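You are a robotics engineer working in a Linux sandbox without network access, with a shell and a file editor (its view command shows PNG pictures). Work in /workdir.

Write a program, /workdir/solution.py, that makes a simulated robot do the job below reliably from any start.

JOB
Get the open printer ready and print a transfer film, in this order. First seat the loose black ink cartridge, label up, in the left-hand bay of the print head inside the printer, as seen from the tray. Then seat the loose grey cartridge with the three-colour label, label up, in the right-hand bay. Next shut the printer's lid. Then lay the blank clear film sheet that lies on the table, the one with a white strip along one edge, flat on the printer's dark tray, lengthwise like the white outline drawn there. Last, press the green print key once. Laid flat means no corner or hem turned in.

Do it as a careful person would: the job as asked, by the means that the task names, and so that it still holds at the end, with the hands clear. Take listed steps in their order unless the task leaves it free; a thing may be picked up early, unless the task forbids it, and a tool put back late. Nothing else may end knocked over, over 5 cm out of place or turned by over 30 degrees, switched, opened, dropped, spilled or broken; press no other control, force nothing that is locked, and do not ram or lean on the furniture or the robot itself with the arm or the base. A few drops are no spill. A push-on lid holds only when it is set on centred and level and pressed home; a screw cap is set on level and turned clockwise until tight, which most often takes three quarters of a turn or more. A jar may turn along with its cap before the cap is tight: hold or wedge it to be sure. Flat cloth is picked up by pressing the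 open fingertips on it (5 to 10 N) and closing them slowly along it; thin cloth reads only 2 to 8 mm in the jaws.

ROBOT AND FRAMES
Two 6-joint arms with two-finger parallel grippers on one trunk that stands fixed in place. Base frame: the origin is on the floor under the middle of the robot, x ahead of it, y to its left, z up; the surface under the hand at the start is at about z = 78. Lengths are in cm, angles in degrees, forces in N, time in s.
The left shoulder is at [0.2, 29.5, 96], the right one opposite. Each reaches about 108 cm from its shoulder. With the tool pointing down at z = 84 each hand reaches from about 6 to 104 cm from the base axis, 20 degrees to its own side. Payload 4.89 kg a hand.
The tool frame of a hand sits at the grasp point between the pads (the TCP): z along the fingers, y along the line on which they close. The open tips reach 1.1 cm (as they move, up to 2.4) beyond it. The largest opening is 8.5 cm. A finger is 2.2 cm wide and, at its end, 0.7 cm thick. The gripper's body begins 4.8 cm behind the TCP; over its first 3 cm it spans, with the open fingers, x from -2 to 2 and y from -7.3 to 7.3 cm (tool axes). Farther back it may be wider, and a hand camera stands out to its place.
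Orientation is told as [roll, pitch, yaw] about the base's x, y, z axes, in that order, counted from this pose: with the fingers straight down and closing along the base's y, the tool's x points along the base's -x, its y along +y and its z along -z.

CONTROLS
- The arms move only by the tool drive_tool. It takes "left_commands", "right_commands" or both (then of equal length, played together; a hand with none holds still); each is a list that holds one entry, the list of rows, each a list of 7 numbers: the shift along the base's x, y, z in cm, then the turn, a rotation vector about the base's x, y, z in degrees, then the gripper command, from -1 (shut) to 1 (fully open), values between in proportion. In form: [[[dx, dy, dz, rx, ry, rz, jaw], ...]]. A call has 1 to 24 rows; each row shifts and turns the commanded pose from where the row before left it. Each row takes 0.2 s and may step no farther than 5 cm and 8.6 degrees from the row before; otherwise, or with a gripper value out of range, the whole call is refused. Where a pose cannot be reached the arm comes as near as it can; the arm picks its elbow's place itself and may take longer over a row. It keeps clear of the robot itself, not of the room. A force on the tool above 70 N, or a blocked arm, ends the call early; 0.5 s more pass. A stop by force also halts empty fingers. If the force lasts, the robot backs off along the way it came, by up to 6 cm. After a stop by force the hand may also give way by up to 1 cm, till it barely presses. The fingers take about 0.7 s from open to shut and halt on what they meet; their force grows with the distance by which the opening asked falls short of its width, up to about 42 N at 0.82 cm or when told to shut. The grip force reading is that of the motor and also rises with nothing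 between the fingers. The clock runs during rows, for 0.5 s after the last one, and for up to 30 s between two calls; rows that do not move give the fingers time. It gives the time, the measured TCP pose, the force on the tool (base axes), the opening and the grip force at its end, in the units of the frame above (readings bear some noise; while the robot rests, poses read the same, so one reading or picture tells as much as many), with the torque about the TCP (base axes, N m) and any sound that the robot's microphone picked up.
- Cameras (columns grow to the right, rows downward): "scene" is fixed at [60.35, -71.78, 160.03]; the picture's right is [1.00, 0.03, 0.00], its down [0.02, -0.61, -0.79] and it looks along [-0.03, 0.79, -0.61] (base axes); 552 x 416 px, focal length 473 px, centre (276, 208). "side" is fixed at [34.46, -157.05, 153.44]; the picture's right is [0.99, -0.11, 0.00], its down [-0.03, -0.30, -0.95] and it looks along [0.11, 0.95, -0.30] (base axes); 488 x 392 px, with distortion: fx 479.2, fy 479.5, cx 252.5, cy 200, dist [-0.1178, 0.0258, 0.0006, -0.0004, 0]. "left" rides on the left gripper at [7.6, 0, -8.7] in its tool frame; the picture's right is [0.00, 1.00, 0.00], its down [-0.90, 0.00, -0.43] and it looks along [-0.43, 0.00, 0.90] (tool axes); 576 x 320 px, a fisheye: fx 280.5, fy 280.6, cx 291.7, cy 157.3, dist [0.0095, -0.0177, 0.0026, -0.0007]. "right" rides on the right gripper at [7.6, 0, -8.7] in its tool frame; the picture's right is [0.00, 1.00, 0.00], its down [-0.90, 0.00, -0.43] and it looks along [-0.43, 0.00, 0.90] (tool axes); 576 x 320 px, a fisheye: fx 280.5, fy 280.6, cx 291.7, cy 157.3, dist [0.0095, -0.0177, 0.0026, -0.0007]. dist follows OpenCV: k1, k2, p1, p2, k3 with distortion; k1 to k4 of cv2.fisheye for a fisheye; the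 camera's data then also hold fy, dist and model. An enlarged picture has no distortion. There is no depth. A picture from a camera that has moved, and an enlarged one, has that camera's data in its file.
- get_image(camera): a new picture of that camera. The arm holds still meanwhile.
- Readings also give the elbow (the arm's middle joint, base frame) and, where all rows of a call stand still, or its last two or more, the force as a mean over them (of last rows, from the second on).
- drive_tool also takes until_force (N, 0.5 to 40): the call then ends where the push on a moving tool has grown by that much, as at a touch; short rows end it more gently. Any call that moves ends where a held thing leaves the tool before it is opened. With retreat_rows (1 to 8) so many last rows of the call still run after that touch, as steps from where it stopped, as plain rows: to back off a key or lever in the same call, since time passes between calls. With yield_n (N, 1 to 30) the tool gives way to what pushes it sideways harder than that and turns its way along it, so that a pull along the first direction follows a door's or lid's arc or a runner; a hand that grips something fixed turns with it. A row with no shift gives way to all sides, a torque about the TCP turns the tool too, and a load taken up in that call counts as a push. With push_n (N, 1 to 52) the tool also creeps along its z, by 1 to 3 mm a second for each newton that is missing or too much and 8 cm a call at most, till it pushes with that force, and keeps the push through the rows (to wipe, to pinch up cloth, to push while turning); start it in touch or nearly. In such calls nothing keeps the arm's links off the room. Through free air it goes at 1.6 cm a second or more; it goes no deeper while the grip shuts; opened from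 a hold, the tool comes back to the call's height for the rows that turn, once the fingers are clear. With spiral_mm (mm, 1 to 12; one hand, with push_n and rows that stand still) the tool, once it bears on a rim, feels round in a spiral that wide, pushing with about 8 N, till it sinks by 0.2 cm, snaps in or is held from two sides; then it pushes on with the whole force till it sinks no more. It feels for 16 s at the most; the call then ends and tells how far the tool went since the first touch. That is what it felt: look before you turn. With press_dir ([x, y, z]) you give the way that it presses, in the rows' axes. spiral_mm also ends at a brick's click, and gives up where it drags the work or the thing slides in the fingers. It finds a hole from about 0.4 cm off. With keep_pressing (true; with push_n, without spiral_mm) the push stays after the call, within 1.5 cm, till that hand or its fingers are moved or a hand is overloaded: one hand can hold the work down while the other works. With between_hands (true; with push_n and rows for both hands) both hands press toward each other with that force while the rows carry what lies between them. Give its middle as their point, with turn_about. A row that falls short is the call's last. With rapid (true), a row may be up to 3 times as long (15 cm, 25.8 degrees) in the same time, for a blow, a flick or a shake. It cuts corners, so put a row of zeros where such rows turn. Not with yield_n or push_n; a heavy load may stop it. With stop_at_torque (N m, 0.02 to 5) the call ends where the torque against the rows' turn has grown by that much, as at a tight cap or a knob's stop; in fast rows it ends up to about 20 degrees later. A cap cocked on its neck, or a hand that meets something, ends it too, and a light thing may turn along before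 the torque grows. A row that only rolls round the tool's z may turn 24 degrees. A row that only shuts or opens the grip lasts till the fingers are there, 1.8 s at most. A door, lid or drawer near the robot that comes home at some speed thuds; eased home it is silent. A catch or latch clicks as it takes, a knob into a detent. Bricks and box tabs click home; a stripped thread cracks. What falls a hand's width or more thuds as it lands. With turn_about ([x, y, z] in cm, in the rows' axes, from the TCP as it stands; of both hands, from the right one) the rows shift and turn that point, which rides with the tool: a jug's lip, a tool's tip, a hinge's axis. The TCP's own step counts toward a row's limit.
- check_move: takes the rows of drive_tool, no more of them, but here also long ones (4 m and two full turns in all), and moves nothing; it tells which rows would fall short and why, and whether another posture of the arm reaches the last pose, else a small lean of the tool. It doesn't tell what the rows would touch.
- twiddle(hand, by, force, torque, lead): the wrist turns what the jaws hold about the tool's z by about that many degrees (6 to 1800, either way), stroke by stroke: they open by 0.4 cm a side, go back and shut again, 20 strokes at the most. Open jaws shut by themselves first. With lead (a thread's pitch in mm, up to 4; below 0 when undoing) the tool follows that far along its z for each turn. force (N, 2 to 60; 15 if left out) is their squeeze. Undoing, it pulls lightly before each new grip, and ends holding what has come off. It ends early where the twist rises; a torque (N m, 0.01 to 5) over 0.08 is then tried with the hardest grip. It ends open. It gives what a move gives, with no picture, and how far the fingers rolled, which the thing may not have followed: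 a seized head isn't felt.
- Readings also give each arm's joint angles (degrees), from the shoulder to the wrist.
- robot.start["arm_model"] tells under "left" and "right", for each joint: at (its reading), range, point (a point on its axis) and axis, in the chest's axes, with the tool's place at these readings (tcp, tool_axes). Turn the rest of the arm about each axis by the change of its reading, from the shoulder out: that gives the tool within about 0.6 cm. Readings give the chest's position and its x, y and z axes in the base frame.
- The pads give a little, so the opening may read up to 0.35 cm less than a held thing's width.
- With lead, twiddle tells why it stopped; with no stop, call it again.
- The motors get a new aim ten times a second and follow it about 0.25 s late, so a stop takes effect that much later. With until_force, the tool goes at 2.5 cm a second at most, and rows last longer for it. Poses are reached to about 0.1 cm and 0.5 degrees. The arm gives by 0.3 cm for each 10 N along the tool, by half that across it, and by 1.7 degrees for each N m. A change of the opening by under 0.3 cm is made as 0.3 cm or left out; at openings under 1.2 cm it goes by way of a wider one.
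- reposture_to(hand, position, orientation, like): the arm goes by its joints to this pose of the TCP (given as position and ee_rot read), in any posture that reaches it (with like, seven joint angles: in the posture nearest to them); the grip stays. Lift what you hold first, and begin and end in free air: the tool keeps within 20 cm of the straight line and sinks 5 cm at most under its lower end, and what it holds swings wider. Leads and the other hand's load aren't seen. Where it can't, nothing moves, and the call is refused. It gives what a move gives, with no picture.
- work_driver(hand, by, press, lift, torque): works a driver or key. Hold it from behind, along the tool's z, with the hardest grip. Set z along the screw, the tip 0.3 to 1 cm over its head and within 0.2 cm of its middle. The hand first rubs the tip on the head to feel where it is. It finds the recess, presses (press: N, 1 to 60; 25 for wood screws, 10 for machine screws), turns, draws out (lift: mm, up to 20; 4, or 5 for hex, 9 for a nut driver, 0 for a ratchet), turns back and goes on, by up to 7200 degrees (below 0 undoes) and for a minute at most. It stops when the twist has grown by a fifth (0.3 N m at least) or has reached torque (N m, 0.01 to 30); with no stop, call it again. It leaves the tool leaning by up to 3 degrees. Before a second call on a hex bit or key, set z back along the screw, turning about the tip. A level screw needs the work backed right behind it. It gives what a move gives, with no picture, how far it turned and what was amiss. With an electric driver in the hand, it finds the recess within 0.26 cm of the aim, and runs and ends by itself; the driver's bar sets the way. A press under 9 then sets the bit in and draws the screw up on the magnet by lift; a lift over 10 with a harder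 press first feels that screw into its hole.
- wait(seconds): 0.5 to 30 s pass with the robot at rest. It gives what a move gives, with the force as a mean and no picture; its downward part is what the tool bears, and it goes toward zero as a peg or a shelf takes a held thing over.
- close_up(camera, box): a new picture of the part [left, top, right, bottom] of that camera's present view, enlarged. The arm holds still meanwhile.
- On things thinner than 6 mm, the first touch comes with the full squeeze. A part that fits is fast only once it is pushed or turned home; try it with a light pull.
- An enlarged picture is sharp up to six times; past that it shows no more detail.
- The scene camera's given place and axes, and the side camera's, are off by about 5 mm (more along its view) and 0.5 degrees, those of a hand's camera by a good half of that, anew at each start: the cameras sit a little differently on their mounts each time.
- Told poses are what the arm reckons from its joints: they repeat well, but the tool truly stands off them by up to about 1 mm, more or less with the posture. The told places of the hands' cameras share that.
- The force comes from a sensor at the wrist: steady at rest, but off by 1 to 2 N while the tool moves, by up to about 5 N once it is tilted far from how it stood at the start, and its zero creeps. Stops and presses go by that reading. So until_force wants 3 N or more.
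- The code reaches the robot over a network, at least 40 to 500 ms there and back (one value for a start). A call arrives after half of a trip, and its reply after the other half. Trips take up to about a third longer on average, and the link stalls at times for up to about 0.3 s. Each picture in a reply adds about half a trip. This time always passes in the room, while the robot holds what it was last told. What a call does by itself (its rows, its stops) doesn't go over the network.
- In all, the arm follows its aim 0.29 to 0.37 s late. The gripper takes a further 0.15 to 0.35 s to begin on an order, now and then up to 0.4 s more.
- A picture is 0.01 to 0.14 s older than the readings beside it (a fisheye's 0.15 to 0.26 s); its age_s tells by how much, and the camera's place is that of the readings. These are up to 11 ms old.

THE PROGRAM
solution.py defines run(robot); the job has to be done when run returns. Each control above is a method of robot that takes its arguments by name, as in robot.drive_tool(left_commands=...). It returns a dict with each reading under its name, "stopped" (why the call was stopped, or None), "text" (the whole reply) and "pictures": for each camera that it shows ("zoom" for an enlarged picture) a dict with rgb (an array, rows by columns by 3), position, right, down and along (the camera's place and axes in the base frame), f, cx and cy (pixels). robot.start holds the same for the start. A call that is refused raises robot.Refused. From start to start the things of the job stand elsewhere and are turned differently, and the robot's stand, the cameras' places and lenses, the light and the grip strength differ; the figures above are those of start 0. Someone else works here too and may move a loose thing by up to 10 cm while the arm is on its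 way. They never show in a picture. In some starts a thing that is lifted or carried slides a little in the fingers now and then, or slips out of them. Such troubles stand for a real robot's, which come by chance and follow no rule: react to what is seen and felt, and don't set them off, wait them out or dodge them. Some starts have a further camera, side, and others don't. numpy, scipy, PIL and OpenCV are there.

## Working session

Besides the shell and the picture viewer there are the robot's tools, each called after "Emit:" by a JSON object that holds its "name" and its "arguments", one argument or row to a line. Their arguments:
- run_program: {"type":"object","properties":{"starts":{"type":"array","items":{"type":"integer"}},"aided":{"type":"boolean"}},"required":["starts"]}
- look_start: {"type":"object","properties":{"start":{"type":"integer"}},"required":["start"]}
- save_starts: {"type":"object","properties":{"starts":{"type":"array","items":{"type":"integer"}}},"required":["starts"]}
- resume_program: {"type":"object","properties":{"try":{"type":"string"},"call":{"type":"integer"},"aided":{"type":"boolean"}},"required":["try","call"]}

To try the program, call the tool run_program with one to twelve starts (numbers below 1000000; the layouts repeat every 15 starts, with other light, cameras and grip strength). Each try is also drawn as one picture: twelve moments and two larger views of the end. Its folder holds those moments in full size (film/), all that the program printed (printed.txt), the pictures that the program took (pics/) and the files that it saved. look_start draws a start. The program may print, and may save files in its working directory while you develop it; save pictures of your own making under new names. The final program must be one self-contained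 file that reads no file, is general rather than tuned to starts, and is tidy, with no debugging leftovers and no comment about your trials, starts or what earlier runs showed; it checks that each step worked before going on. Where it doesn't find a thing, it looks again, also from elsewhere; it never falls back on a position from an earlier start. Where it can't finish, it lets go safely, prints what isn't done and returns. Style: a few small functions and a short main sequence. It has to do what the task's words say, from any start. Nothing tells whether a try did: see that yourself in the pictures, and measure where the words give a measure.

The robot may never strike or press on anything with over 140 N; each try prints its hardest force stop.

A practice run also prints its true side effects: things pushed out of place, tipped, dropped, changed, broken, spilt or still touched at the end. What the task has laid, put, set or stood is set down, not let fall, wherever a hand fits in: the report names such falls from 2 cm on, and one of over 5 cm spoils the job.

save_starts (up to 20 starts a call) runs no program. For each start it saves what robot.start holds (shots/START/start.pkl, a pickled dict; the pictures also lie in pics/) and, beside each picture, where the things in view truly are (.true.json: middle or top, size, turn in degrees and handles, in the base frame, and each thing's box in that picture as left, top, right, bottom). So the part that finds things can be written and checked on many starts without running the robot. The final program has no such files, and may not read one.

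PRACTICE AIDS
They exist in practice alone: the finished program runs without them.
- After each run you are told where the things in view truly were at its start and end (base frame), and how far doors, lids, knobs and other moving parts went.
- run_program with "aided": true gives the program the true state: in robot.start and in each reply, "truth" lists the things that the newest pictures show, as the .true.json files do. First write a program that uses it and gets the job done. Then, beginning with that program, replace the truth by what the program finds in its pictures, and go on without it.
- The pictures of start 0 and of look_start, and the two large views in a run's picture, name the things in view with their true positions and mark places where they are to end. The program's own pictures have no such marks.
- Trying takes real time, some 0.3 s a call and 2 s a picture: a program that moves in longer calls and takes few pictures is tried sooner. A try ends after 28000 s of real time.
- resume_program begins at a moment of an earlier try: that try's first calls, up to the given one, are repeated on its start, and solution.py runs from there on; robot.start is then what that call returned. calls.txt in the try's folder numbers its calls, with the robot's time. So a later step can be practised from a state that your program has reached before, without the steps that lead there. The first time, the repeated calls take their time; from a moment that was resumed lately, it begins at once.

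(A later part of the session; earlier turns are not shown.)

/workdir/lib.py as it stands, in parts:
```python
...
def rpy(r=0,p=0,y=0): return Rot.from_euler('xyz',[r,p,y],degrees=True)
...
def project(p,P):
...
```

Emit:
{"name": "resume_program", "arguments": {
  "try": "008_start0",
  "call": 74,
  "aided": true
}}

```text
start 0: the program ran to its end; ended at 163 s after 45 calls; force stops 0; side effects: none; picture: runs/010_start0/film.png
truly, at the start (base frame, cm): black ink cartridge middle [42.1, 19.0, 80.9], turned -81.0 degrees; black cartridge bay top [84.8, 13.0, 84.0], turned -90.0 degrees; colour ink cartridge middle [29.2, 29.9, 80.9], turned -144.0 degrees; colour cartridge bay top [84.8, 6.0, 84.0], turned -90.0 degrees; printer lid middle [96.0, -1.0, 101.8], turned to 105.0 degrees (shut 0.0, open 105.0); blank film middle [30.0, -1.0, 78.0], its own corners [[40.5, -15.9, 78.0], [19.5, -15.9, 78.0], [19.5, 13.8, 78.0], [40.5, 13.8, 78.0]], 100% lying open; printer tray top [63.5, -1.0, 81.5], turned -90.0 degrees; print key middle [57.0, -18.3, 83.1], slid to -0.0 (shut 0.0, open 0.2)
truly, at the end (base frame, cm): black ink cartridge middle [84.8, 13.0, 86.9], turned -90.0 degrees; colour ink cartridge middle [84.9, 6.0, 86.9], turned -90.0 degrees; colour cartridge bay top [84.8, 5.9, 84.0], turned -90.0 degrees; printer lid middle [85.4, -1.0, 92.4], turned to -0.0 degrees (shut 0.0, open 105.0); blank film middle [30.0, -1.0, 78.0], its own corners [[40.5, -15.9, 78.0], [19.5, -15.9, 78.0], [19.5, 13.8, 78.0], [40.5, 13.8, 78.0]], 100% lying open; printer tray top [63.5, -1.0, 81.5], turned -90.0 degrees; print key middle [57.0, -18.3, 83.1], slid to -0.0 (shut 0.0, open 0.2); plant spray bottle trigger middle [71.4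, 27.0, 96.0], turned to -0.0 degrees (shut 0.0, open 20.0); plant spray bottle middle [74.5, 27.0, 89.2], turned 0.0 degrees; print head middle [86.8, 9.4, 84.7], slid to 0.05 (shut 0.0, open 21.0); printer tray middle [63.5, -1.0, 81.1], slid to 0.0 (shut 0.0, open 34.8); round brush middle [74.3, 35.8, 88.9], turned -17.0 degrees; flat brush middle [73.0, 40.8, 89.0], turned -158.0 degrees; lamp switch middle [86.0, 30.0, 80.6], turned to 11.0 degrees (shut -11.0, open 11.0); clean key middle [64.0, -18.3, 83.1], slid to -0.0 (shut 0.0, open 0.2); brush pot middle [74.5, 38.5, 83.0], turned -90.0 degrees
truly, parts that move: printer lid turns from 0 (shut) to 105 (open) degrees: 105 at the start, -0 to 105 on the way, -0 at the end; print key slides from 0 (shut) to 2 (open) mm: -0 at the start, -0 to -0 on the way, -0 at the end; print head slides from 0 (shut) to 210 (open) mm: 0.5 at the start, 0.5 to 0.5 on the way, 0.5 at the end; plant spray bottle trigger turns from 0 (shut) to 20 (open) degrees: -0 at the start, -0 to -0 on the way, -0 at the end; lamp switch turns from -11 (shut) to 11 (open) degrees: 11 at the start, 11 to 11 on the way, 11 at the end; lamp arm turns from 0 (shut) to 80 (open) degrees: 0 at the start, 0 to 0 on the way, 0 at the end; printer tray slides from 0 (shut) to 348 (open) mm: 0 at the start, 0 to 0 on the way, 0 at the end; clean key slides from 0 (shut) to 2 (open) mm: -0 at the start, -0 to -0 on the way, -0 at the end
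```

```bash
cd /workdir/runs/010_start0; cut -c1-150 log.txt | grep -v '^\[\]'
```

```text
40 left t 110.4 [83.34, 12.92, 103.83] [-0.2, -0.1, 0.0] F [-0.5, -0.1, 0.1] T [0.0, -0.07, 0.01] w 0.0 30.4 stop  []
     printer lid {'centre': [86.6, -1.0, 97.6], 'now': 34.7}
30 left t 114.1 [82.07, 13.02, 101.83] [0.3, 0.0, 0.0] F [0.4, -0.2, 0.5] T [0.03, 0.06, 0.01] w 0.0 30.5 stop  []
     printer lid {'centre': [86.0, -1.0, 96.3], 'now': 25.5}
22 left t 119.1 [81.27, 13.06, 100.33] [-0.1, 0.2, 0.0] F [0.2, -0.1, 0.0] T [0.03, 0.03, 0.02] w 0.0 30.7 stop  []
     printer lid {'centre': [85.7, -1.0, 95.3], 'now': 18.9}
19 left t 123.0 [81.0, 13.02, 99.61] [-0.1, 0.2, 0.0] F [0.0, 0.3, 0.7] T [-0.03, 0.0, 0.02] w 0.0 30.9 stop  []
['heard: thud']
     printer lid {'centre': [85.4, -1.0, 92.4], 'now': -0.0}
go left t 127.0 [69.97, 10.03, 105.03] [0.0, -0.3, 0.1] F [0.4, -0.4, 0.2] T [0.06, 0.08, 0.0] w 0.0 30.6 stop  []
step 1 0
[ 0.01 -0.01  0.04] [-0.1, -0.2, 0.0]
[ 0.02  0.   -0.02] [0.0, -0.2, 0.0]
[ 0.01 -0.01  0.04] [-0.1, -0.2, 0.0]
[ 0.03 -0.02  0.04] [0.0, -0.2, 0.0]
[ 0.   -0.01  0.  ] [-0.1, -0.2, 0.0]
[ 0.03 -0.02  0.04] [0.0, -0.2, 0.0]
[-0.01  0.01 -0.01] [-0.1, -0.2, 0.0]
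[0.01 0.   0.06] [0.0, -0.2, 0.0]
step 0.05 0
[-0.01  0.   -0.04] [-0.1, -0.2, 0.0]
[-0.01  0.    0.01] [-0.1, -0.2, 0.0]
[-0.01  0.   -0.04] [-0.1, -0.2, 0.0]
[-0.01  0.    0.01] [-0.1, -0.2, 0.0]
[-0.01  0.   -0.04] [-0.1, -0.2, 0.0]
[-0.01  0.    0.01] [-0.1, -0.2, 0.0]
[-0.01  0.   -0.04] [-0.1, -0.2, 0.0]
[-0.01  0.    0.01] [-0.1, -0.2, 0.0]
step 5 0
[-0.01  0.01 -0.09] [-0.1, -0.2, 0.1]
[ 0.03 -0.02  0.  ] [0.0, -0.2, 0.0]
[-0.02 -0.02 -0.04] [-0.1, -0.3, 0.0]
[ 0.03 -0.04 -0.04] [0.0, -0.2, 0.1]
[ 0.02 -0.01 -0.05] [-0.1, -0.3, 0.1]
[ 0.06 -0.04  0.  ] [0.0, -0.2, 0.0]
[-0.03 -0.05 -0.06] [-0.1, -0.3, 0.1]
[-0.01 -0.11 -0.03] [0.0, -0.2, 0.0]
step 1 0.01
[ 0.03  0.05 -0.06] [-0.1, -0.2, 0.0]
[ 0.02  0.02 -0.03] [0.0, -0.2, 0.0]
[ 0.    0.03 -0.08] [-0.1, -0.2, 0.0]
[0.02 0.02 0.  ] [0.0, -0.2, 0.0]
[ 0.01  0.03 -0.04] [-0.1, -0.2, 0.0]
[0.04 0.03 0.01] [0.0, -0.2, 0.0]
[ 0.02  0.03 -0.04] [-0.1, -0.2, 0.0]
[0.04 0.03 0.02] [0.0, -0.2, 0.0]
```

```bash
cd /workdir; python3 -c "
from lib import *
import builtins; print=builtins.print
ld=lambda n,r='007': pickle.load(open('runs/%s_start0/'%r+n+'.pkl','rb'))
def patch(p,c,yaw,hx,hy,res,grid):
    xs=np.arange(hx,-hx,-res); ys=np.arange(hy,-hy,-res); X,Y=np.meshgrid(xs,ys,indexing='ij')
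    P=rpy(0,0,yaw).apply(np.stack([X,Y,0*X],-1).reshape(-1,3)).reshape(*X.shape,3)+c
    uv=project(p,P).astype(np.float32); im=cv2.remap(p['rgb'],uv[...,0],uv[...,1],cv2.INTER_CUBIC)
    for x in np.arange(-np.floor(hx/grid)*grid,hx,grid):
        r=int(round((hx-x)/res)); cv2.line(im,(0,r),(25,r),(0,255,0),1); cv2.line(im,(im.shape[1]-25,r),(im.shape[1],r),(0,255,0),1);cv2.putText(im,'%g'%x,(2,r-2),0,0.4,(255,255,0))
    for y in np.arange(-np.floor(hy/grid)*grid,hy,grid):
        k=int(round((hy-y)/res)); cv2.line(im,(k,0),(k,25),(0,255,0),1); cv2.putText(im,'%g'%y,(k+2,12),0,0.4,(255,255,0))
    return im
a=patch(ld('a1z','002'),[42.1,19,83.8],9,3,2,0.01,0.5); b=patch(ld('a2z','002'),[29.2,29.9,83.8],-54,3,2,0.01,0.5)
c=patch(ld('c6','009'),[63.5,-1,81.5],0,21,24,0.07,2)
Image.fromarray(np.hstack([a,b,c[:600]])).save('v/m1.png')
"
```

```text
(no output)
```

View /workdir/v/m1.png

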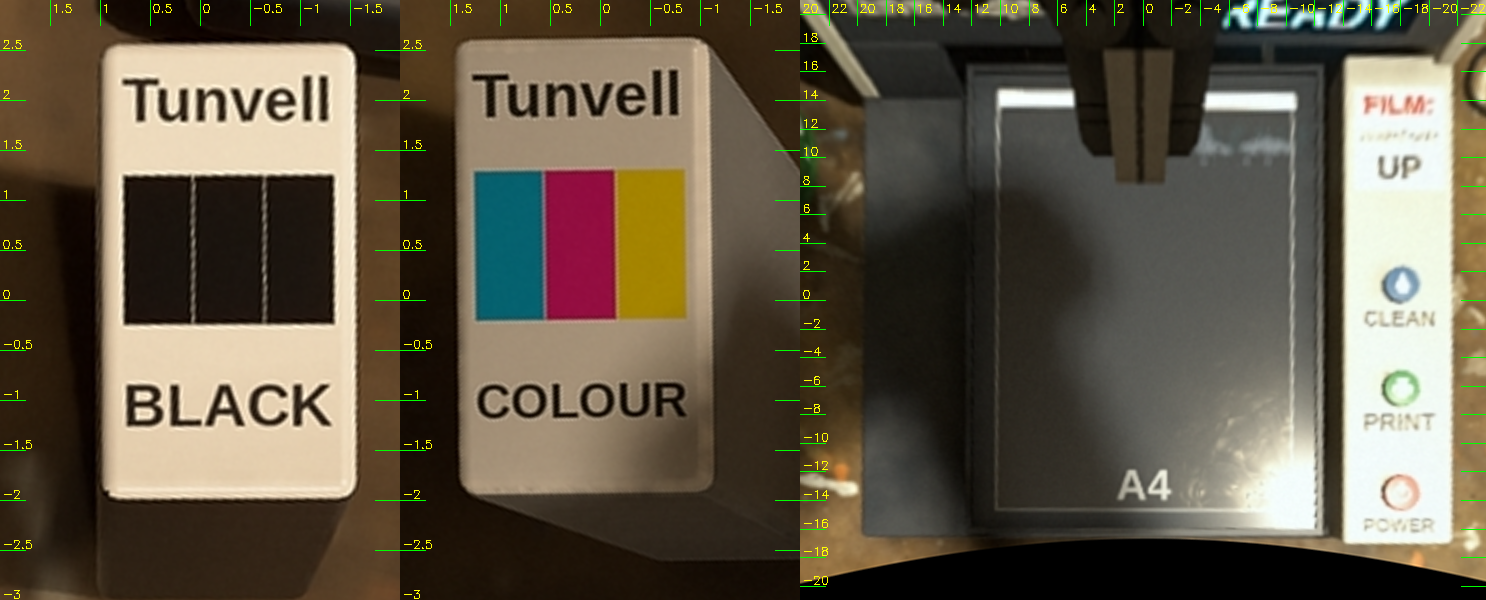

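```bash
cd /workdir && ls && cat lib.py && cat mk.sh && cat tr.py && cat mont.py
```

```text
e1.py
e2.py
e3.py
e4.py
e5.py
e6.py
e7.py
e8.py
e9.py
kin.py
lib.py
mk.sh
mont.py
pics
runs
shots
solution.py
start0
tr.py
v
import numpy as np, cv2
from scipy.spatial.transform import Rotation as Rot
from PIL import Image
import builtins
def print(*a): 
    with open('log.txt','a') as f: builtins.print(*a,file=f)
DOWN = np.diag([-1.0, 1.0, -1.0])
def rpy(r=0,p=0,y=0): return Rot.from_euler('xyz',[r,p,y],degrees=True)
class Arm:
    def __init__(s, robot, side):
        s.robot=robot; s.side=side; s.last=robot.start
        s.jaw=float(np.clip(robot.start[side+'_width']/8.5*2-1,-1,1))
        if robot.start[side+'_gripper_force']>5: s.jaw=-1.0
    @property
    def pos(s): return np.array(s.last[s.side+'_position'],float)
    @property
    def rot(s): return rpy(*s.last[s.side+'_ee_rot'])
    @property
    def force(s): return np.array(s.last[s.side+'_ft_force'],float)
    @property
    def width(s): return s.last[s.side+'_width']
    def show(s,tag=''):
        L=s.last;k=s.side
        print(tag,k,'t',L['t'],L[k+'_position'],L[k+'_ee_rot'],'F',L[k+'_ft_force'],'T',L[k+'_wrist_torque'],'w',L[k+'_width'],L[k+'_gripper_force'],'stop',(L['stopped'] or '')[:60],[l for l in L['text'].split('\n') if not l.startswith(('left','right','chest','t:','stopped','truth'))])
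    def drive(s,rows,**kw):
        s.last=s.robot.drive_tool(**{s.side+'_commands':[[list(map(float,r)) for r in rows]]},**kw)
        s.jaw=rows[-1][6]
        return s.last
    def go(s,p=None,R=None,jaw=None,step=4.0,turn=8.0,tag='go',**kw):
        d=np.zeros(3) if p is None else np.array(p,float)-s.pos
        v=np.zeros(3) if R is None else (R*s.rot.inv()).as_rotvec(degrees=True)
        n=max(1,int(np.ceil(max(np.linalg.norm(d)/step,np.linalg.norm(v)/turn))))
        j=s.jaw if jaw is None else jaw
        rows=[[*(d/n),*(v/n),j]]*n
        for i in range(0,n,24):
            s.drive(rows[i:i+24],**kw)
            if s.last['stopped']: break
        s.show(tag)
        return s.last
    def grip(s,w,n=1):
        s.drive([[0,0,0,0,0,0,float(np.clip(w/8.5*2-1,-1,1))]]*n); s.show('grip')
def W(w): return float(np.clip(w/8.5*2-1,-1,1))
import pickle
def snap(robot,cam,name,box=None):
    r=robot.get_image(camera=cam) if box is None else robot.close_up(camera=cam,box=box)
    p=r['pictures'][cam if box is None else 'zoom']
    Image.fromarray(p['rgb']).save(name+'.png'); pickle.dump(p,open(name+'.pkl','wb'))
    return p
def things(r):
    t=r.get('truth',[])
    return {x['name']:x for x in (t if isinstance(t,list) else t.get('things',[]))}
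def film(r):
    t=things(r).get('blank film')
    if t: print('   FILM',{k:t[k] for k in ('centre','own_corners','top_z','lies_open')})
def look(robot,name,box=[60,180,400,416],cam='scene'):
    r=robot.close_up(camera=cam,box=box); Image.fromarray(r['pictures']['zoom']['rgb']).save(name+'.png'); return r
def project(p,P):
    d=np.asarray(P,float)-p['position']
    x,y,z=d@p['right'],d@p['down'],d@p['along']
    if p.get('model')=='fisheye':
        r=np.hypot(x,y); th=np.arctan2(r,z); k=p['dist']
        s=th*(1+k[0]*th**2+k[1]*th**4+k[2]*th**6+k[3]*th**8)/np.maximum(r,1e-9)
        a,b=x*s,y*s
    else:
        a,b=x/z,y/z
        if p.get('model')=='radial':
            k1,k2,p1,p2,k3=p['dist']; r2=a*a+b*b; g=1+k1*r2+k2*r2**2+k3*r2**3
            a,b=a*g+2*p1*a*b+p2*(r2+2*a*a),b*g+p1*(r2+2*b*b)+2*p2*a*b
    return np.stack([p['cx']+p['f']*a,p['cy']+p.get('fy',p['f'])*b],-1)
def ray(p,uv):
    K=np.array([[p['f'],0,p['cx']],[0,p.get('fy',p['f']),p['cy']],[0,0,1]]); u=np.array(uv,float).reshape(-1,1,2)
    if p.get('model')=='fisheye': n=cv2.fisheye.undistortPoints(u,K,np.array(p['dist']))
    else: n=cv2.undistortPoints(u,K,np.array(p.get('dist',np.zeros(5))))
    n=n.reshape(-1,2); d=n[:,:1]*p['right']+n[:,1:]*p['down']+p['along']
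    return d/np.linalg.norm(d,axis=1,keepdims=True)
def onplane(p,uv,z):
    d=ray(p,uv); return p['position']+d*((z-p['position'][2])/d[:,2:])
def tri(*obs):
    A=np.zeros((3,3));b=np.zeros(3)
    for p,uv in obs:
        d=ray(p,uv)[0]; M=np.eye(3)-np.outer(d,d); A+=M; b+=M@p['position']
    return np.linalg.solve(A,b)
def ortho(p,z,x0,x1,y0,y1,res=0.1,grid=0):
    xs=np.arange(x1,x0,-res); ys=np.arange(y1,y0,-res)
    X,Y=np.meshgrid(xs,ys,indexing='ij')
    uv=project(p,np.stack([X,Y,np.full_like(X,z)],-1)).astype(np.float32)
    im=cv2.remap(p['rgb'],uv[...,0],uv[...,1],cv2.INTER_CUBIC)
    if grid:
        for x in np.arange(np.ceil(x0/grid)*grid,x1,grid):
            r=int(round((x1-x)/res)); cv2.line(im,(0,r),(im.shape[1],r),(0,255,0),1); cv2.putText(im,'%g'%x,(2,r-2),0,0.4,(255,255,0))
        for y in np.arange(np.ceil(y0/grid)*grid,y1,grid):
            c=int(round((y1-y)/res)); cv2.line(im,(c,0),(c,im.shape[0]),(0,255,0),1); cv2.putText(im,'%g'%y,(c+2,12),0,0.4,(255,255,0))
    return im
KEYS= {0: [36.6, 13.01, 129.29], 1: [43.52, 18.89, 122.82], 2: [35.69, 15.12, 130.0], 3: [35.51, 15.56, 129.8], 4: [36.07, 14.31, 129.45], 5: [42.51, 21.11, 124.77], 6: [47.49, 29.79, 124.7], 7: [46.2, 31.79, 125.21], 8: [47.8, 29.22, 122.2], 9: [35.65, 15.35, 127.78], 10: [48.23, 28.56, 125.23], 11: [34.54, 17.68, 131.75], 12: [43.77, 18.25, 122.85], 13: [34.01, 18.75, 131.25], 14: [41.0, 23.82, 127.48], 15: [42.24, 21.63, 126.06], 16: [36.33, 13.63, 126.48], 17: [42.15, 21.74, 128.28], 18: [35.1, 16.49, 129.57], 19: [33.43, 19.72, 131.44]}
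def which(robot): return min(KEYS,key=lambda s:np.abs(np.array(KEYS[s])-robot.start['left_position']).sum())
def tell(r,*names):
    for k,t in things(r).items():
        if any(n in k for n in names): print('    ',k,{a:t[a] for a in t if a in('centre','yaw','tilt','now')})
#!/bin/bash
cat /workdir/lib.py "$1" > /workdir/solution.py
import json,glob,pickle
def truth(s):
    T={}
    for f in glob.glob(f'/workdir/shots/{s}/pics/*.true.json'):
        for t in json.load(open(f))['things']:
            T[t['name']]=t
    return T
def start(s): return pickle.load(open(f'/workdir/shots/{s}/start.pkl','rb'))
if __name__=='__main__':
  for s in range(20):
    T=truth(s); d=start(s)
    print('---',s,list(d['pictures']),d['left_position'],d['right_position'],d['chest position'],d['pictures']['scene']['position'], d['pictures']['scene']['rgb'].shape,d['pictures']['left']['rgb'].shape)
    for k,t in T.items():
        print('   ',k,{a:b for a,b in t.items() if a not in('name','box','size','tilt','moves','shut_open','foot_top_z','lies_open','corners') or (a=='tilt' and b)})
import sys
from PIL import Image
import numpy as np
def mont(files,out,cols=2,w=None):
    ims=[Image.open(f).convert('RGB') for f in files]
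    if w: ims=[i.resize((w,int(i.height*w/i.width)),Image.LANCZOS) for i in ims]
    W=max(i.width for i in ims);H=max(i.height for i in ims)
    rows=(len(ims)+cols-1)//cols
    M=Image.new('RGB',(W*cols,H*rows))
    for k,i in enumerate(ims): M.paste(i,((k%cols)*W,(k//cols)*H))
    M.save(out)
if __name__=='__main__':
    mont(sys.argv[4:],sys.argv[1],int(sys.argv[2]),int(sys.argv[3]))
```

```bash
cd /workdir && ls runs shots shots/0 shots/0/pics && cat kin.py && cat e9.py
```

```text
runs:
002_start0
003_start0
004_start0
004_start1
005_start0
006_start0
006_start1
006_start8
006_start9
007_start0
008_start0
009_start0
010_start0

shots:
0
1
10
11
12
13
14
15
16
17
18
19
2
3
4
5
6
7
8
9

shots/0:
pics
start.pkl

shots/0/pics:
000_left.json
000_left.png
000_left.true.json
000_right.json
000_right.png
000_right.true.json
000_scene.json
000_scene.png
000_scene.true.json
000_side.json
000_side.png
000_side.true.json
from tr import *
import numpy as np
from scipy.spatial.transform import Rotation as Rot
from scipy.optimize import least_squares
M=start(0)['arm_model']
DOWN=np.diag([-1.,1,-1])
def fk(side,q):
    m=M[side]; R=np.eye(3); t=np.zeros(3); pts=[]
    for i in range(7):
        p=np.array(m['point'][i]); a=np.array(m['axis'][i])
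        pts.append(R@p+t+[0,0,96])
        if i==2: continue
        Ri=Rot.from_rotvec(a*(q[i]-m['at'][i]),degrees=True).as_matrix()
        t=t+R@(p-Ri@p); R=R@Ri
    return R@np.array(m['tcp'])+t+[0,0,96], R@np.array(m['tool_axes']).T, pts
def ik(side,p,e,q0=None):
    m=M[side]; Rt=Rot.from_euler('xyz',e,degrees=True).as_matrix()@DOWN
    idx=[0,1,3,4,5,6]; rg=np.array(m['range'])[idx]
    def full(x): q=np.zeros(7); q[idx]=x; return q
    def res(x):
        P,R,_=fk(side,full(x)); return np.r_[P-p,Rot.from_matrix(R@Rt.T).as_rotvec(degrees=True)*0.5]
    x0=np.array(m['at'] if q0 is None else q0)[idx]
    s=least_squares(res,np.clip(x0,rg[:,0]+.1,rg[:,1]-.1),bounds=(rg[:,0],rg[:,1]))
    return full(s.x),np.linalg.norm(s.fun)
def run(robot):
    L=Arm(robot,'left'); R=Arm(robot,'right')
    piv=np.array([94.3,13,93])
    def pose(a,phi):
        a,f=np.radians(a),np.radians(phi)
        u=np.array([-np.cos(a),0,np.sin(a)]); d=np.array([np.sin(f),0,-np.cos(f)]); m=np.array([np.cos(f),0,np.sin(f)])
        return piv+13*u-2.4*d-1.0*m, rpy(0,-phi,0)
    for a in (40,30,22,19,17,15,13.5,12,10.5,9,7.5,6):
        L.go(*pose(a,0),step=0.2 if a<25 else 1,tag=str(a))
        r=robot.wait(seconds=1); print([l for l in r['text'].split('\n') if 'heard' in l])
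        r=look(robot,'l',[340,120,552,330]); tell(r,'lid')
        if things(r)['printer lid']['now']<1: break
    L.go([70,10,105],rpy())
    for d,rot in ((1,0),(0.05,0),(5,0),(1,0.01)):
        print('step',d,rot)
        p0=L.pos; c=np.zeros(3)
        for i in range(8):
            s=np.array([0,0,d*(-1)**i]); c=c+s
            L.drive([[*s,0,0,rot*(-1)**i,-1]]); print((L.pos-p0-c).round(2),L.last['left_ee_rot'])
```

```bash
cd /workdir && python3 tr.py | head -60 && cat shots/0/pics/000_scene.true.json | head -c 5000
```

```text
--- 0 ['scene', 'right', 'left', 'side'] [36.6, 13.01, 129.29] [37.32, -10.79, 129.71] [0.01, -0.02, 95.99] [ 60.35 -71.78 160.03] (416, 552, 3) (320, 576, 3)
    black ink cartridge {'centre': [42.1, 19.0, 80.9], 'yaw': -81.0}
    black cartridge bay {'top': [84.8, 13.0, 84.0], 'yaw': -90.0}
    colour ink cartridge {'centre': [29.2, 29.9, 80.9], 'yaw': -144.0}
    colour cartridge bay {'top': [84.8, 6.0, 84.0], 'yaw': -90.0}
    printer lid {'centre': [96.0, -1.0, 101.8], 'handles': [[97.7, -1.0, 109.1]], 'axis': [0.0, 1.0, 0.0], 'pivot': [94.3, -1.0, 93.0], 'now': 105.0}
    blank film {'centre': [30.0, -1.0, 78.0], 'top_z': 78.1, 'own_corners': [[40.5, -15.9, 78.0], [19.5, -15.9, 78.0], [19.5, 13.8, 78.0], [40.5, 13.8, 78.0]]}
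    printer tray {'top': [63.5, -1.0, 81.5], 'yaw': -90.0}
    print key {'centre': [57.0, -18.3, 83.1], 'handles': [[57.0, -18.3, 83.5]], 'axis': [0.0, 0.0, -1.0], 'now': -0.0}
--- 1 ['scene', 'right', 'left', 'side'] [43.52, 18.89, 122.82] [45.11, -14.54, 122.74] [0.0, 0.01, 96.0] [ 79.38 -57.56 170.16] (416, 552, 3) (320, 576, 3)
    black ink cartridge {'centre': [39.4, 27.3, 80.9], 'yaw': -1.0}
    black cartridge bay {'top': [84.8, 13.0, 84.0], 'yaw': -90.0}
    colour ink cartridge {'centre': [30.7, 26.3, 80.9], 'yaw': -120.0}
    colour cartridge bay {'top': [84.8, 6.0, 84.0], 'yaw': -90.0}
    printer lid {'centre': [96.0, -1.0, 101.8], 'handles': [[97.7, -1.0, 109.1]], 'axis': [0.0, 1.0, 0.0], 'pivot': [94.3, -1.0, 93.0], 'now': 105.0}
    blank film {'centre': [30.0, -1.0, 78.0], 'top_z': 78.1, 'own_corners': [[40.5, -15.9, 78.0], [19.5, -15.9, 78.0], [19.5, 13.8, 78.0], [40.5, 13.8, 78.0]]}
    printer tray {'top': [63.5, -1.0, 81.5], 'yaw': -90.0}
    print key {'centre': [57.0, -18.3, 83.1], 'handles': [[57.0, -18.3, 83.5]], 'axis': [0.0, 0.0, -1.0], 'now': -0.0}
    plant spray bottle trigger {'centre': [71.4, 27.0, 96.0], 'handles': [[70.8, 27.0, 95.5]], 'axis': [0.0, -1.0, 0.0], 'pivot': [71.9, 27.0, 98.3], 'now': -0.0}
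    power key {'centre': [50.0, -18.3, 83.1], 'handles': [[50.0, -18.3, 83.5]], 'axis': [0.0, 0.0, -1.0], 'now': -0.0}
    clean key {'centre': [64.0, -18.3, 83.1], 'handles': [[64.0, -18.3, 83.5]], 'axis': [0.0, 0.0, -1.0], 'now': -0.0}
--- 2 ['scene', 'right', 'left', 'side'] [35.69, 15.12, 130.0] [44.33, -16.75, 124.82] [0.0, -0.01, 96.0] [ 13.07 -60.08 147.15] (416, 552, 3) (320, 576, 3)
    black ink cartridge {'centre': [40.1, 35.0, 80.9], 'yaw': -22.0}
    black cartridge bay {'top': [84.8, 13.0, 84.0], 'yaw': -90.0}
    colour ink cartridge {'centre': [36.1, 16.7, 80.9], 'yaw': -33.0}
    colour cartridge bay {'top': [84.8, 6.0, 84.0], 'yaw': -90.0}
    printer lid {'centre': [96.0, -1.0, 101.8], 'handles': [[97.7, -1.0, 109.1]], 'axis': [0.0, 1.0, 0.0], 'pivot': [94.3, -1.0, 93.0], 'now': 105.0}
    blank film {'centre': [30.0, -1.0, 78.0], 'top_z': 78.1, 'own_corners': [[40.5, -15.9, 78.0], [19.5, -15.9, 78.0], [19.5, 13.8, 78.0], [40.5, 13.8, 78.0]]}
    printer tray {'top': [63.5, -1.0, 81.5], 'yaw': -90.0}
    print key {'centre': [57.0, -18.3, 83.1], 'handles': [[57.0, -18.3, 83.5]], 'axis': [0.0, 0.0, -1.0], 'now': -0.0}
    power key {'centre': [50.0, -18.3, 83.1], 'handles': [[50.0, -18.3, 83.5]], 'axis': [0.0, 0.0, -1.0], 'now': -0.0}
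--- 3 ['scene', 'right', 'left', 'side'] [35.51, 15.56, 129.8] [35.43, -15.75, 132.68] [0.0, -0.0, 96.0] [ 65.54 -47.46 182.05] (416, 552, 3) (320, 576, 3)
    black ink cartridge {'centre': [39.3, 17.4, 80.9], 'yaw': 171.0}
    black cartridge bay {'top': [84.8, 13.0, 84.0], 'yaw': -90.0}
    colour ink cartridge {'centre': [33.0, 37.3, 80.9], 'yaw': -112.0}
    colour cartridge bay {'top': [84.8, 6.0, 84.0], 'yaw': -90.0}
    printer lid {'centre': [96.0, -1.0, 101.8], 'handles': [[97.7, -1.0, 109.1]], 'axis': [0.0, 1.0, 0.0], 'pivot': [94.3, -1.0, 93.0], 'now': 105.0}
    blank film {'centre': [30.0, -1.0, 78.0], 'top_z': 78.1, 'own_corners': [[40.5, -15.8, 78.0], [19.5, -15.8, 78.0], [19.5, 13.8, 78.0], [40.5, 13.8, 78.0]]}
    printer tray {'top': [63.5, -1.0, 81.5], 'yaw': -90.0}
    print key {'centre': [57.0, -18.2, 83.1], 'handles': [[57.0, -18.2, 83.5]], 'axis': [0.0, 0.0, -1.0], 'now': -0.0}
--- 4 ['scene', 'right', 'left', 'side'] [36.07, 14.31, 129.45] [37.43, -10.14, 123.27] [0.0, 0.0, 95.99] [ 78.65 -65.85 152.86] (416, 552, 3) (320, 576, 3)
    black ink cartridge {'centre': [49.0, 25.0, 80.9], 'yaw': -90.0}
    black cartridge bay {'top': [89.8, 13.0, 84.0], 'yaw': -90.0}
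    colour ink cartridge {'centre': [47.3, 43.7, 80.9], 'yaw': 173.0}
    colour cartridge bay {'top': [89.8, 6.0, 84.0], 'yaw': -90.0}
    printer lid {'centre': [101.0, -1.0, 101.8], 'handles': [[102.7, -1.0, 109.1]], 'axis': [0.0, 1.0, 0.0], 'pivot': [99.3, -1.0, 93.0], 'now': 105.0}
    blank film {'centre': [35.0, -1.0, 78.0], 'top_z': 78.1, 'own_corners': [[45.5, -15.8, 78.0], [24.5, -15.8, 78.0], [24.5, 13.8, 78.0], [45.5, 13.8, 78.0]]}
    printer tray {'top': [68.5, -1.0, 81.5], 'yaw': -90.0}
    print key {'centre': [62.0, -18.2, 83.1], 'handles': [[62.0, -18.2, 83.5]], 'axis': [0.0, 0.0, -1.0], 'now': -0.0}
    power key {'centre': [55.0, -18.2, 83.1], 'handles': [[55.0, -18.2, 83.5]], 'axis': [0.0, 0.0, -1.0], 'now': -0.0}
--- 5 ['scene', 'right', 'left', 'side'] [42.51, 21.11, 124.77] [36.57, -13.09, 129.83] [0.0, -0.0, 96.01] [ 61.82 -60.97 168.63] (416, 552, 3) (320, 576, 3)
    black ink cartridge {'centre': [45.5, 27.0, 80.9], 'yaw': 20.0}
    black cartridge bay {'top': [89.8, 18.0, 84.0], 'yaw': -90.0}
    colour ink cartridge {'centre': [31.8, 19.5, 80.9], 'yaw': -94.0, 'tilt': 1}
    colour cartridge bay {'top': [89.8, 11.0, 84.0], 'yaw': -90.0}
    printer lid {'centre': [101.0, 4.0, 101.8], 'handles': [[102.7, 4.0, 109.1]], 'axis': [0.0, 1.0, 0.0], 'pivot': [99.3, 4.0, 93.0], 'now': 105.0}
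    blank film {'centre': [35.0, 4.0, 78.0], 'top_z': 78.1, 'own_corners': [[45.5, -10.9, 78.0], [24.5, -10.8, 78.0], [24.5, 18.9, 78.0], [45.5, 18.8, 78.0]]}
    printer tray {'top': [68.5, 4.0, 81.5], 'yaw': -90.0}
    print key {'centre': [62.0, -13.3, 83.1], 'handles': [[62.0, -13.3, 83.5]], 'axis': [0.0, 0.0, -1.0], 'now': -0.0}
--- 6 ['scene', 'right', 'left', 'side'] [47.49, 29.79, 124.7] [36.5, -13.29, 127.32] [-0.0, 0.0, 95.99] [ 65.21 -48.41 180.81] (416, 552, 3) (320, 576, 3)
{"time_s": 0.0, "things": [{"name": "black ink cartridge", "centre": [42.1, 19.0, 80.9], "size": [2.6, 4.6, 5.8], "yaw": -81.0, "tilt": 0, "foot_top_z": [78.0, 83.8], "box": [202, 229, 222, 254]}, {"name": "black cartridge bay", "top": [84.8, 13.0, 84.0], "size": [2.9, 4.9], "yaw": -90.0}, {"name": "colour ink cartridge", "centre": [29.2, 29.9, 80.9], "size": [2.6, 4.6, 5.8], "yaw": -144.0, "tilt": 0, "foot_top_z": [78.0, 83.8], "box": [161, 200, 179, 228]}, {"name": "colour cartridge bay", "top": [84.8, 6.0, 84.0], "size": [2.9, 4.9], "yaw": -90.0}, {"name": "printer lid", "centre": [96.0, -1.0, 101.8], "handles": [[97.7, -1.0, 109.1]], "moves": "turns", "axis": [0.0, 1.0, 0.0], "pivot": [94.3, -1.0, 93.0], "now": 105.0, "shut_open": [0.0, 105.0], "box": [428, 152, 533, 346]}, {"name": "blank film", "centre": [30.0, -1.0, 78.0], "corners": [[40.5, -15.9, 78.0], [40.5, 13.8, 78.0], [19.5, 13.8, 78.0], [19.5, -15.9, 78.0]], "top_z": 78.1, "own_corners": [[40.5, -15.9, 78.0], [19.5, -15.9, 78.0], [19.5, 13.8, 78.0], [40.5, 13.8, 78.0]], "lies_open": 1.0, "box": [119, 262, 203, 267]}, {"name": "printer tray", "top": [63.5, -1.0, 81.5], "size": [24.0, 32.0], "yaw": -90.0}, {"name": "print key", "centre": [57.0, -18.3, 83.1], "handles": [[57.0, -18.3, 83.5]], "moves": "slides", "axis": [0.0, 0.0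, -1.0], "now": -0.0, "shut_open": [0.0, 0.2], "box": [257, 359, 269, 372]}]}Traceback (most recent call last):
  File "/workdir/tr.py", line 14, in <module>
    print('   ',k,{a:b for a,b in t.items() if a not in('name','box','size','tilt','moves','shut_open','foot_top_z','lies_open','corners') or (a=='tilt' and b)})
    ~~~~~^^^^^^^^^^^^^^^^^^^^^^^^^^^^^^^^^^^^^^^^^^^^^^^^^^^^^^^^^^^^^^^^^^^^^^^^^^^^^^^^^^^^^^^^^^^^^^^^^^^^^^^^^^^^^^^^^^^^^^^^^^^^^^^^^^^^^^^^^^^^^^^^^^^^^^^^
BrokenPipeError: [Errno 32] Broken pipe
```

View /workdir/start0/pics/000_scene.png

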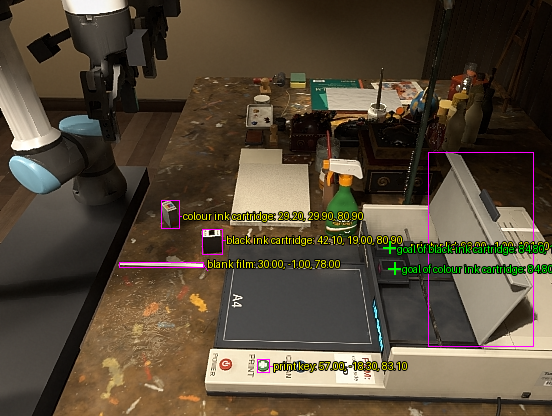

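```bash
cd /workdir && ls runs/002_start0 runs/007_start0 runs/009_start0 && cat e1.py && python3 mont.py v/m.png 2 576 runs/002_start0/a1.png runs/002_start0/a2.png runs/002_start0/a3.png runs/002_start0/a4.png runs/002_start0/a5.png runs/002_start0/b1.png
```

```text
runs/002_start0:
a1.pkl
a1.png
a1z.pkl
a1z.png
a2.pkl
a2.png
a2z.pkl
a2z.png
a3.pkl
a3.png
a4.pkl
a4.png
a5.pkl
a5.png
a5z.pkl
a5z.png
b1.pkl
b1.png
calls.txt
film
film.png
pics
printed.txt
s1.pkl
s1.png
s2.pkl
s2.png
s3.pkl
s3.png
s4.pkl
s4.png
solution.py

runs/007_start0:
black1.pkl
black1.png
black2.pkl
black2.png
black5.pkl
black5.png
blacks2.png
blacks3.png
blacks4.png
calls.txt
colour1.pkl
colour1.png
colour2.pkl
colour2.png
colour5.pkl
colour5.png
colours2.png
colours3.png
colours4.png
film
film.png
l1.pkl
l1.png
l2.pkl
l2.png
l3.pkl
l3.png
l4.pkl
l4.png
log.txt
pics
printed.txt
solution.py

runs/009_start0:
c2.pkl
c2.png
c6.pkl
c6.png
c7.pkl
c7.png
calls.txt
d2.png
d4_11.png
d4_14.png
d4_2.png
d4_5.png
d4_8.png
d5.png
d5_10.png
d5_4.png
d5_5.png
d5_6.png
d5_8.png
d6.png
film
film.png
k0.pkl
k0.png
k1.png
l0.png
l10.png
l20.png
l30.png
l4.png
l40.png
log.txt
p0.pkl
p0.png
p1.pkl
p1.png
p2.pkl
p2.png
p3.pkl
p3.png
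p4.pkl
p4.png
p5.pkl
p5.png
p6.pkl
p6.png
p7.pkl
p7.png
pics
printed.txt
q0.png
q1.png
q2.png
q3.png
q4.png
q5.png
q6.png
q7.png
solution.py
def run(robot):
    L=Arm(robot,'left'); R=Arm(robot,'right')
    r=L.go([42.1,19,100],rpy())
    print(r['text']); print(r.keys())
    snap(robot,'left','a1')
    snap(robot,'left','a1z',[220,80,380,220])
    L.go([29,30,92],rpy())
    snap(robot,'left','a2')
    snap(robot,'left','a2z',[200,100,400,260])
    L.go([60,10,110],rpy())
    snap(robot,'left','a3')
    L.go([84.8,9.5,110],rpy())
    snap(robot,'left','a4')
    L.go([84.8,9.5,102],rpy())
    snap(robot,'left','a5')
    snap(robot,'left','a5z',[180,60,400,220])
    snap(robot,'scene','s1',[340,140,552,400])
    snap(robot,'side','s2',[300,140,480,310])
    snap(robot,'side','s3',[80,200,260,392])
    snap(robot,'scene','s4',[140,180,240,280])
    L.go([84.8,9.5,115],rpy())
    L.go([40,20,115],rpy())
    R.go([30,-5,105],rpy(0,15,0))
    snap(robot,'right','b1')
```

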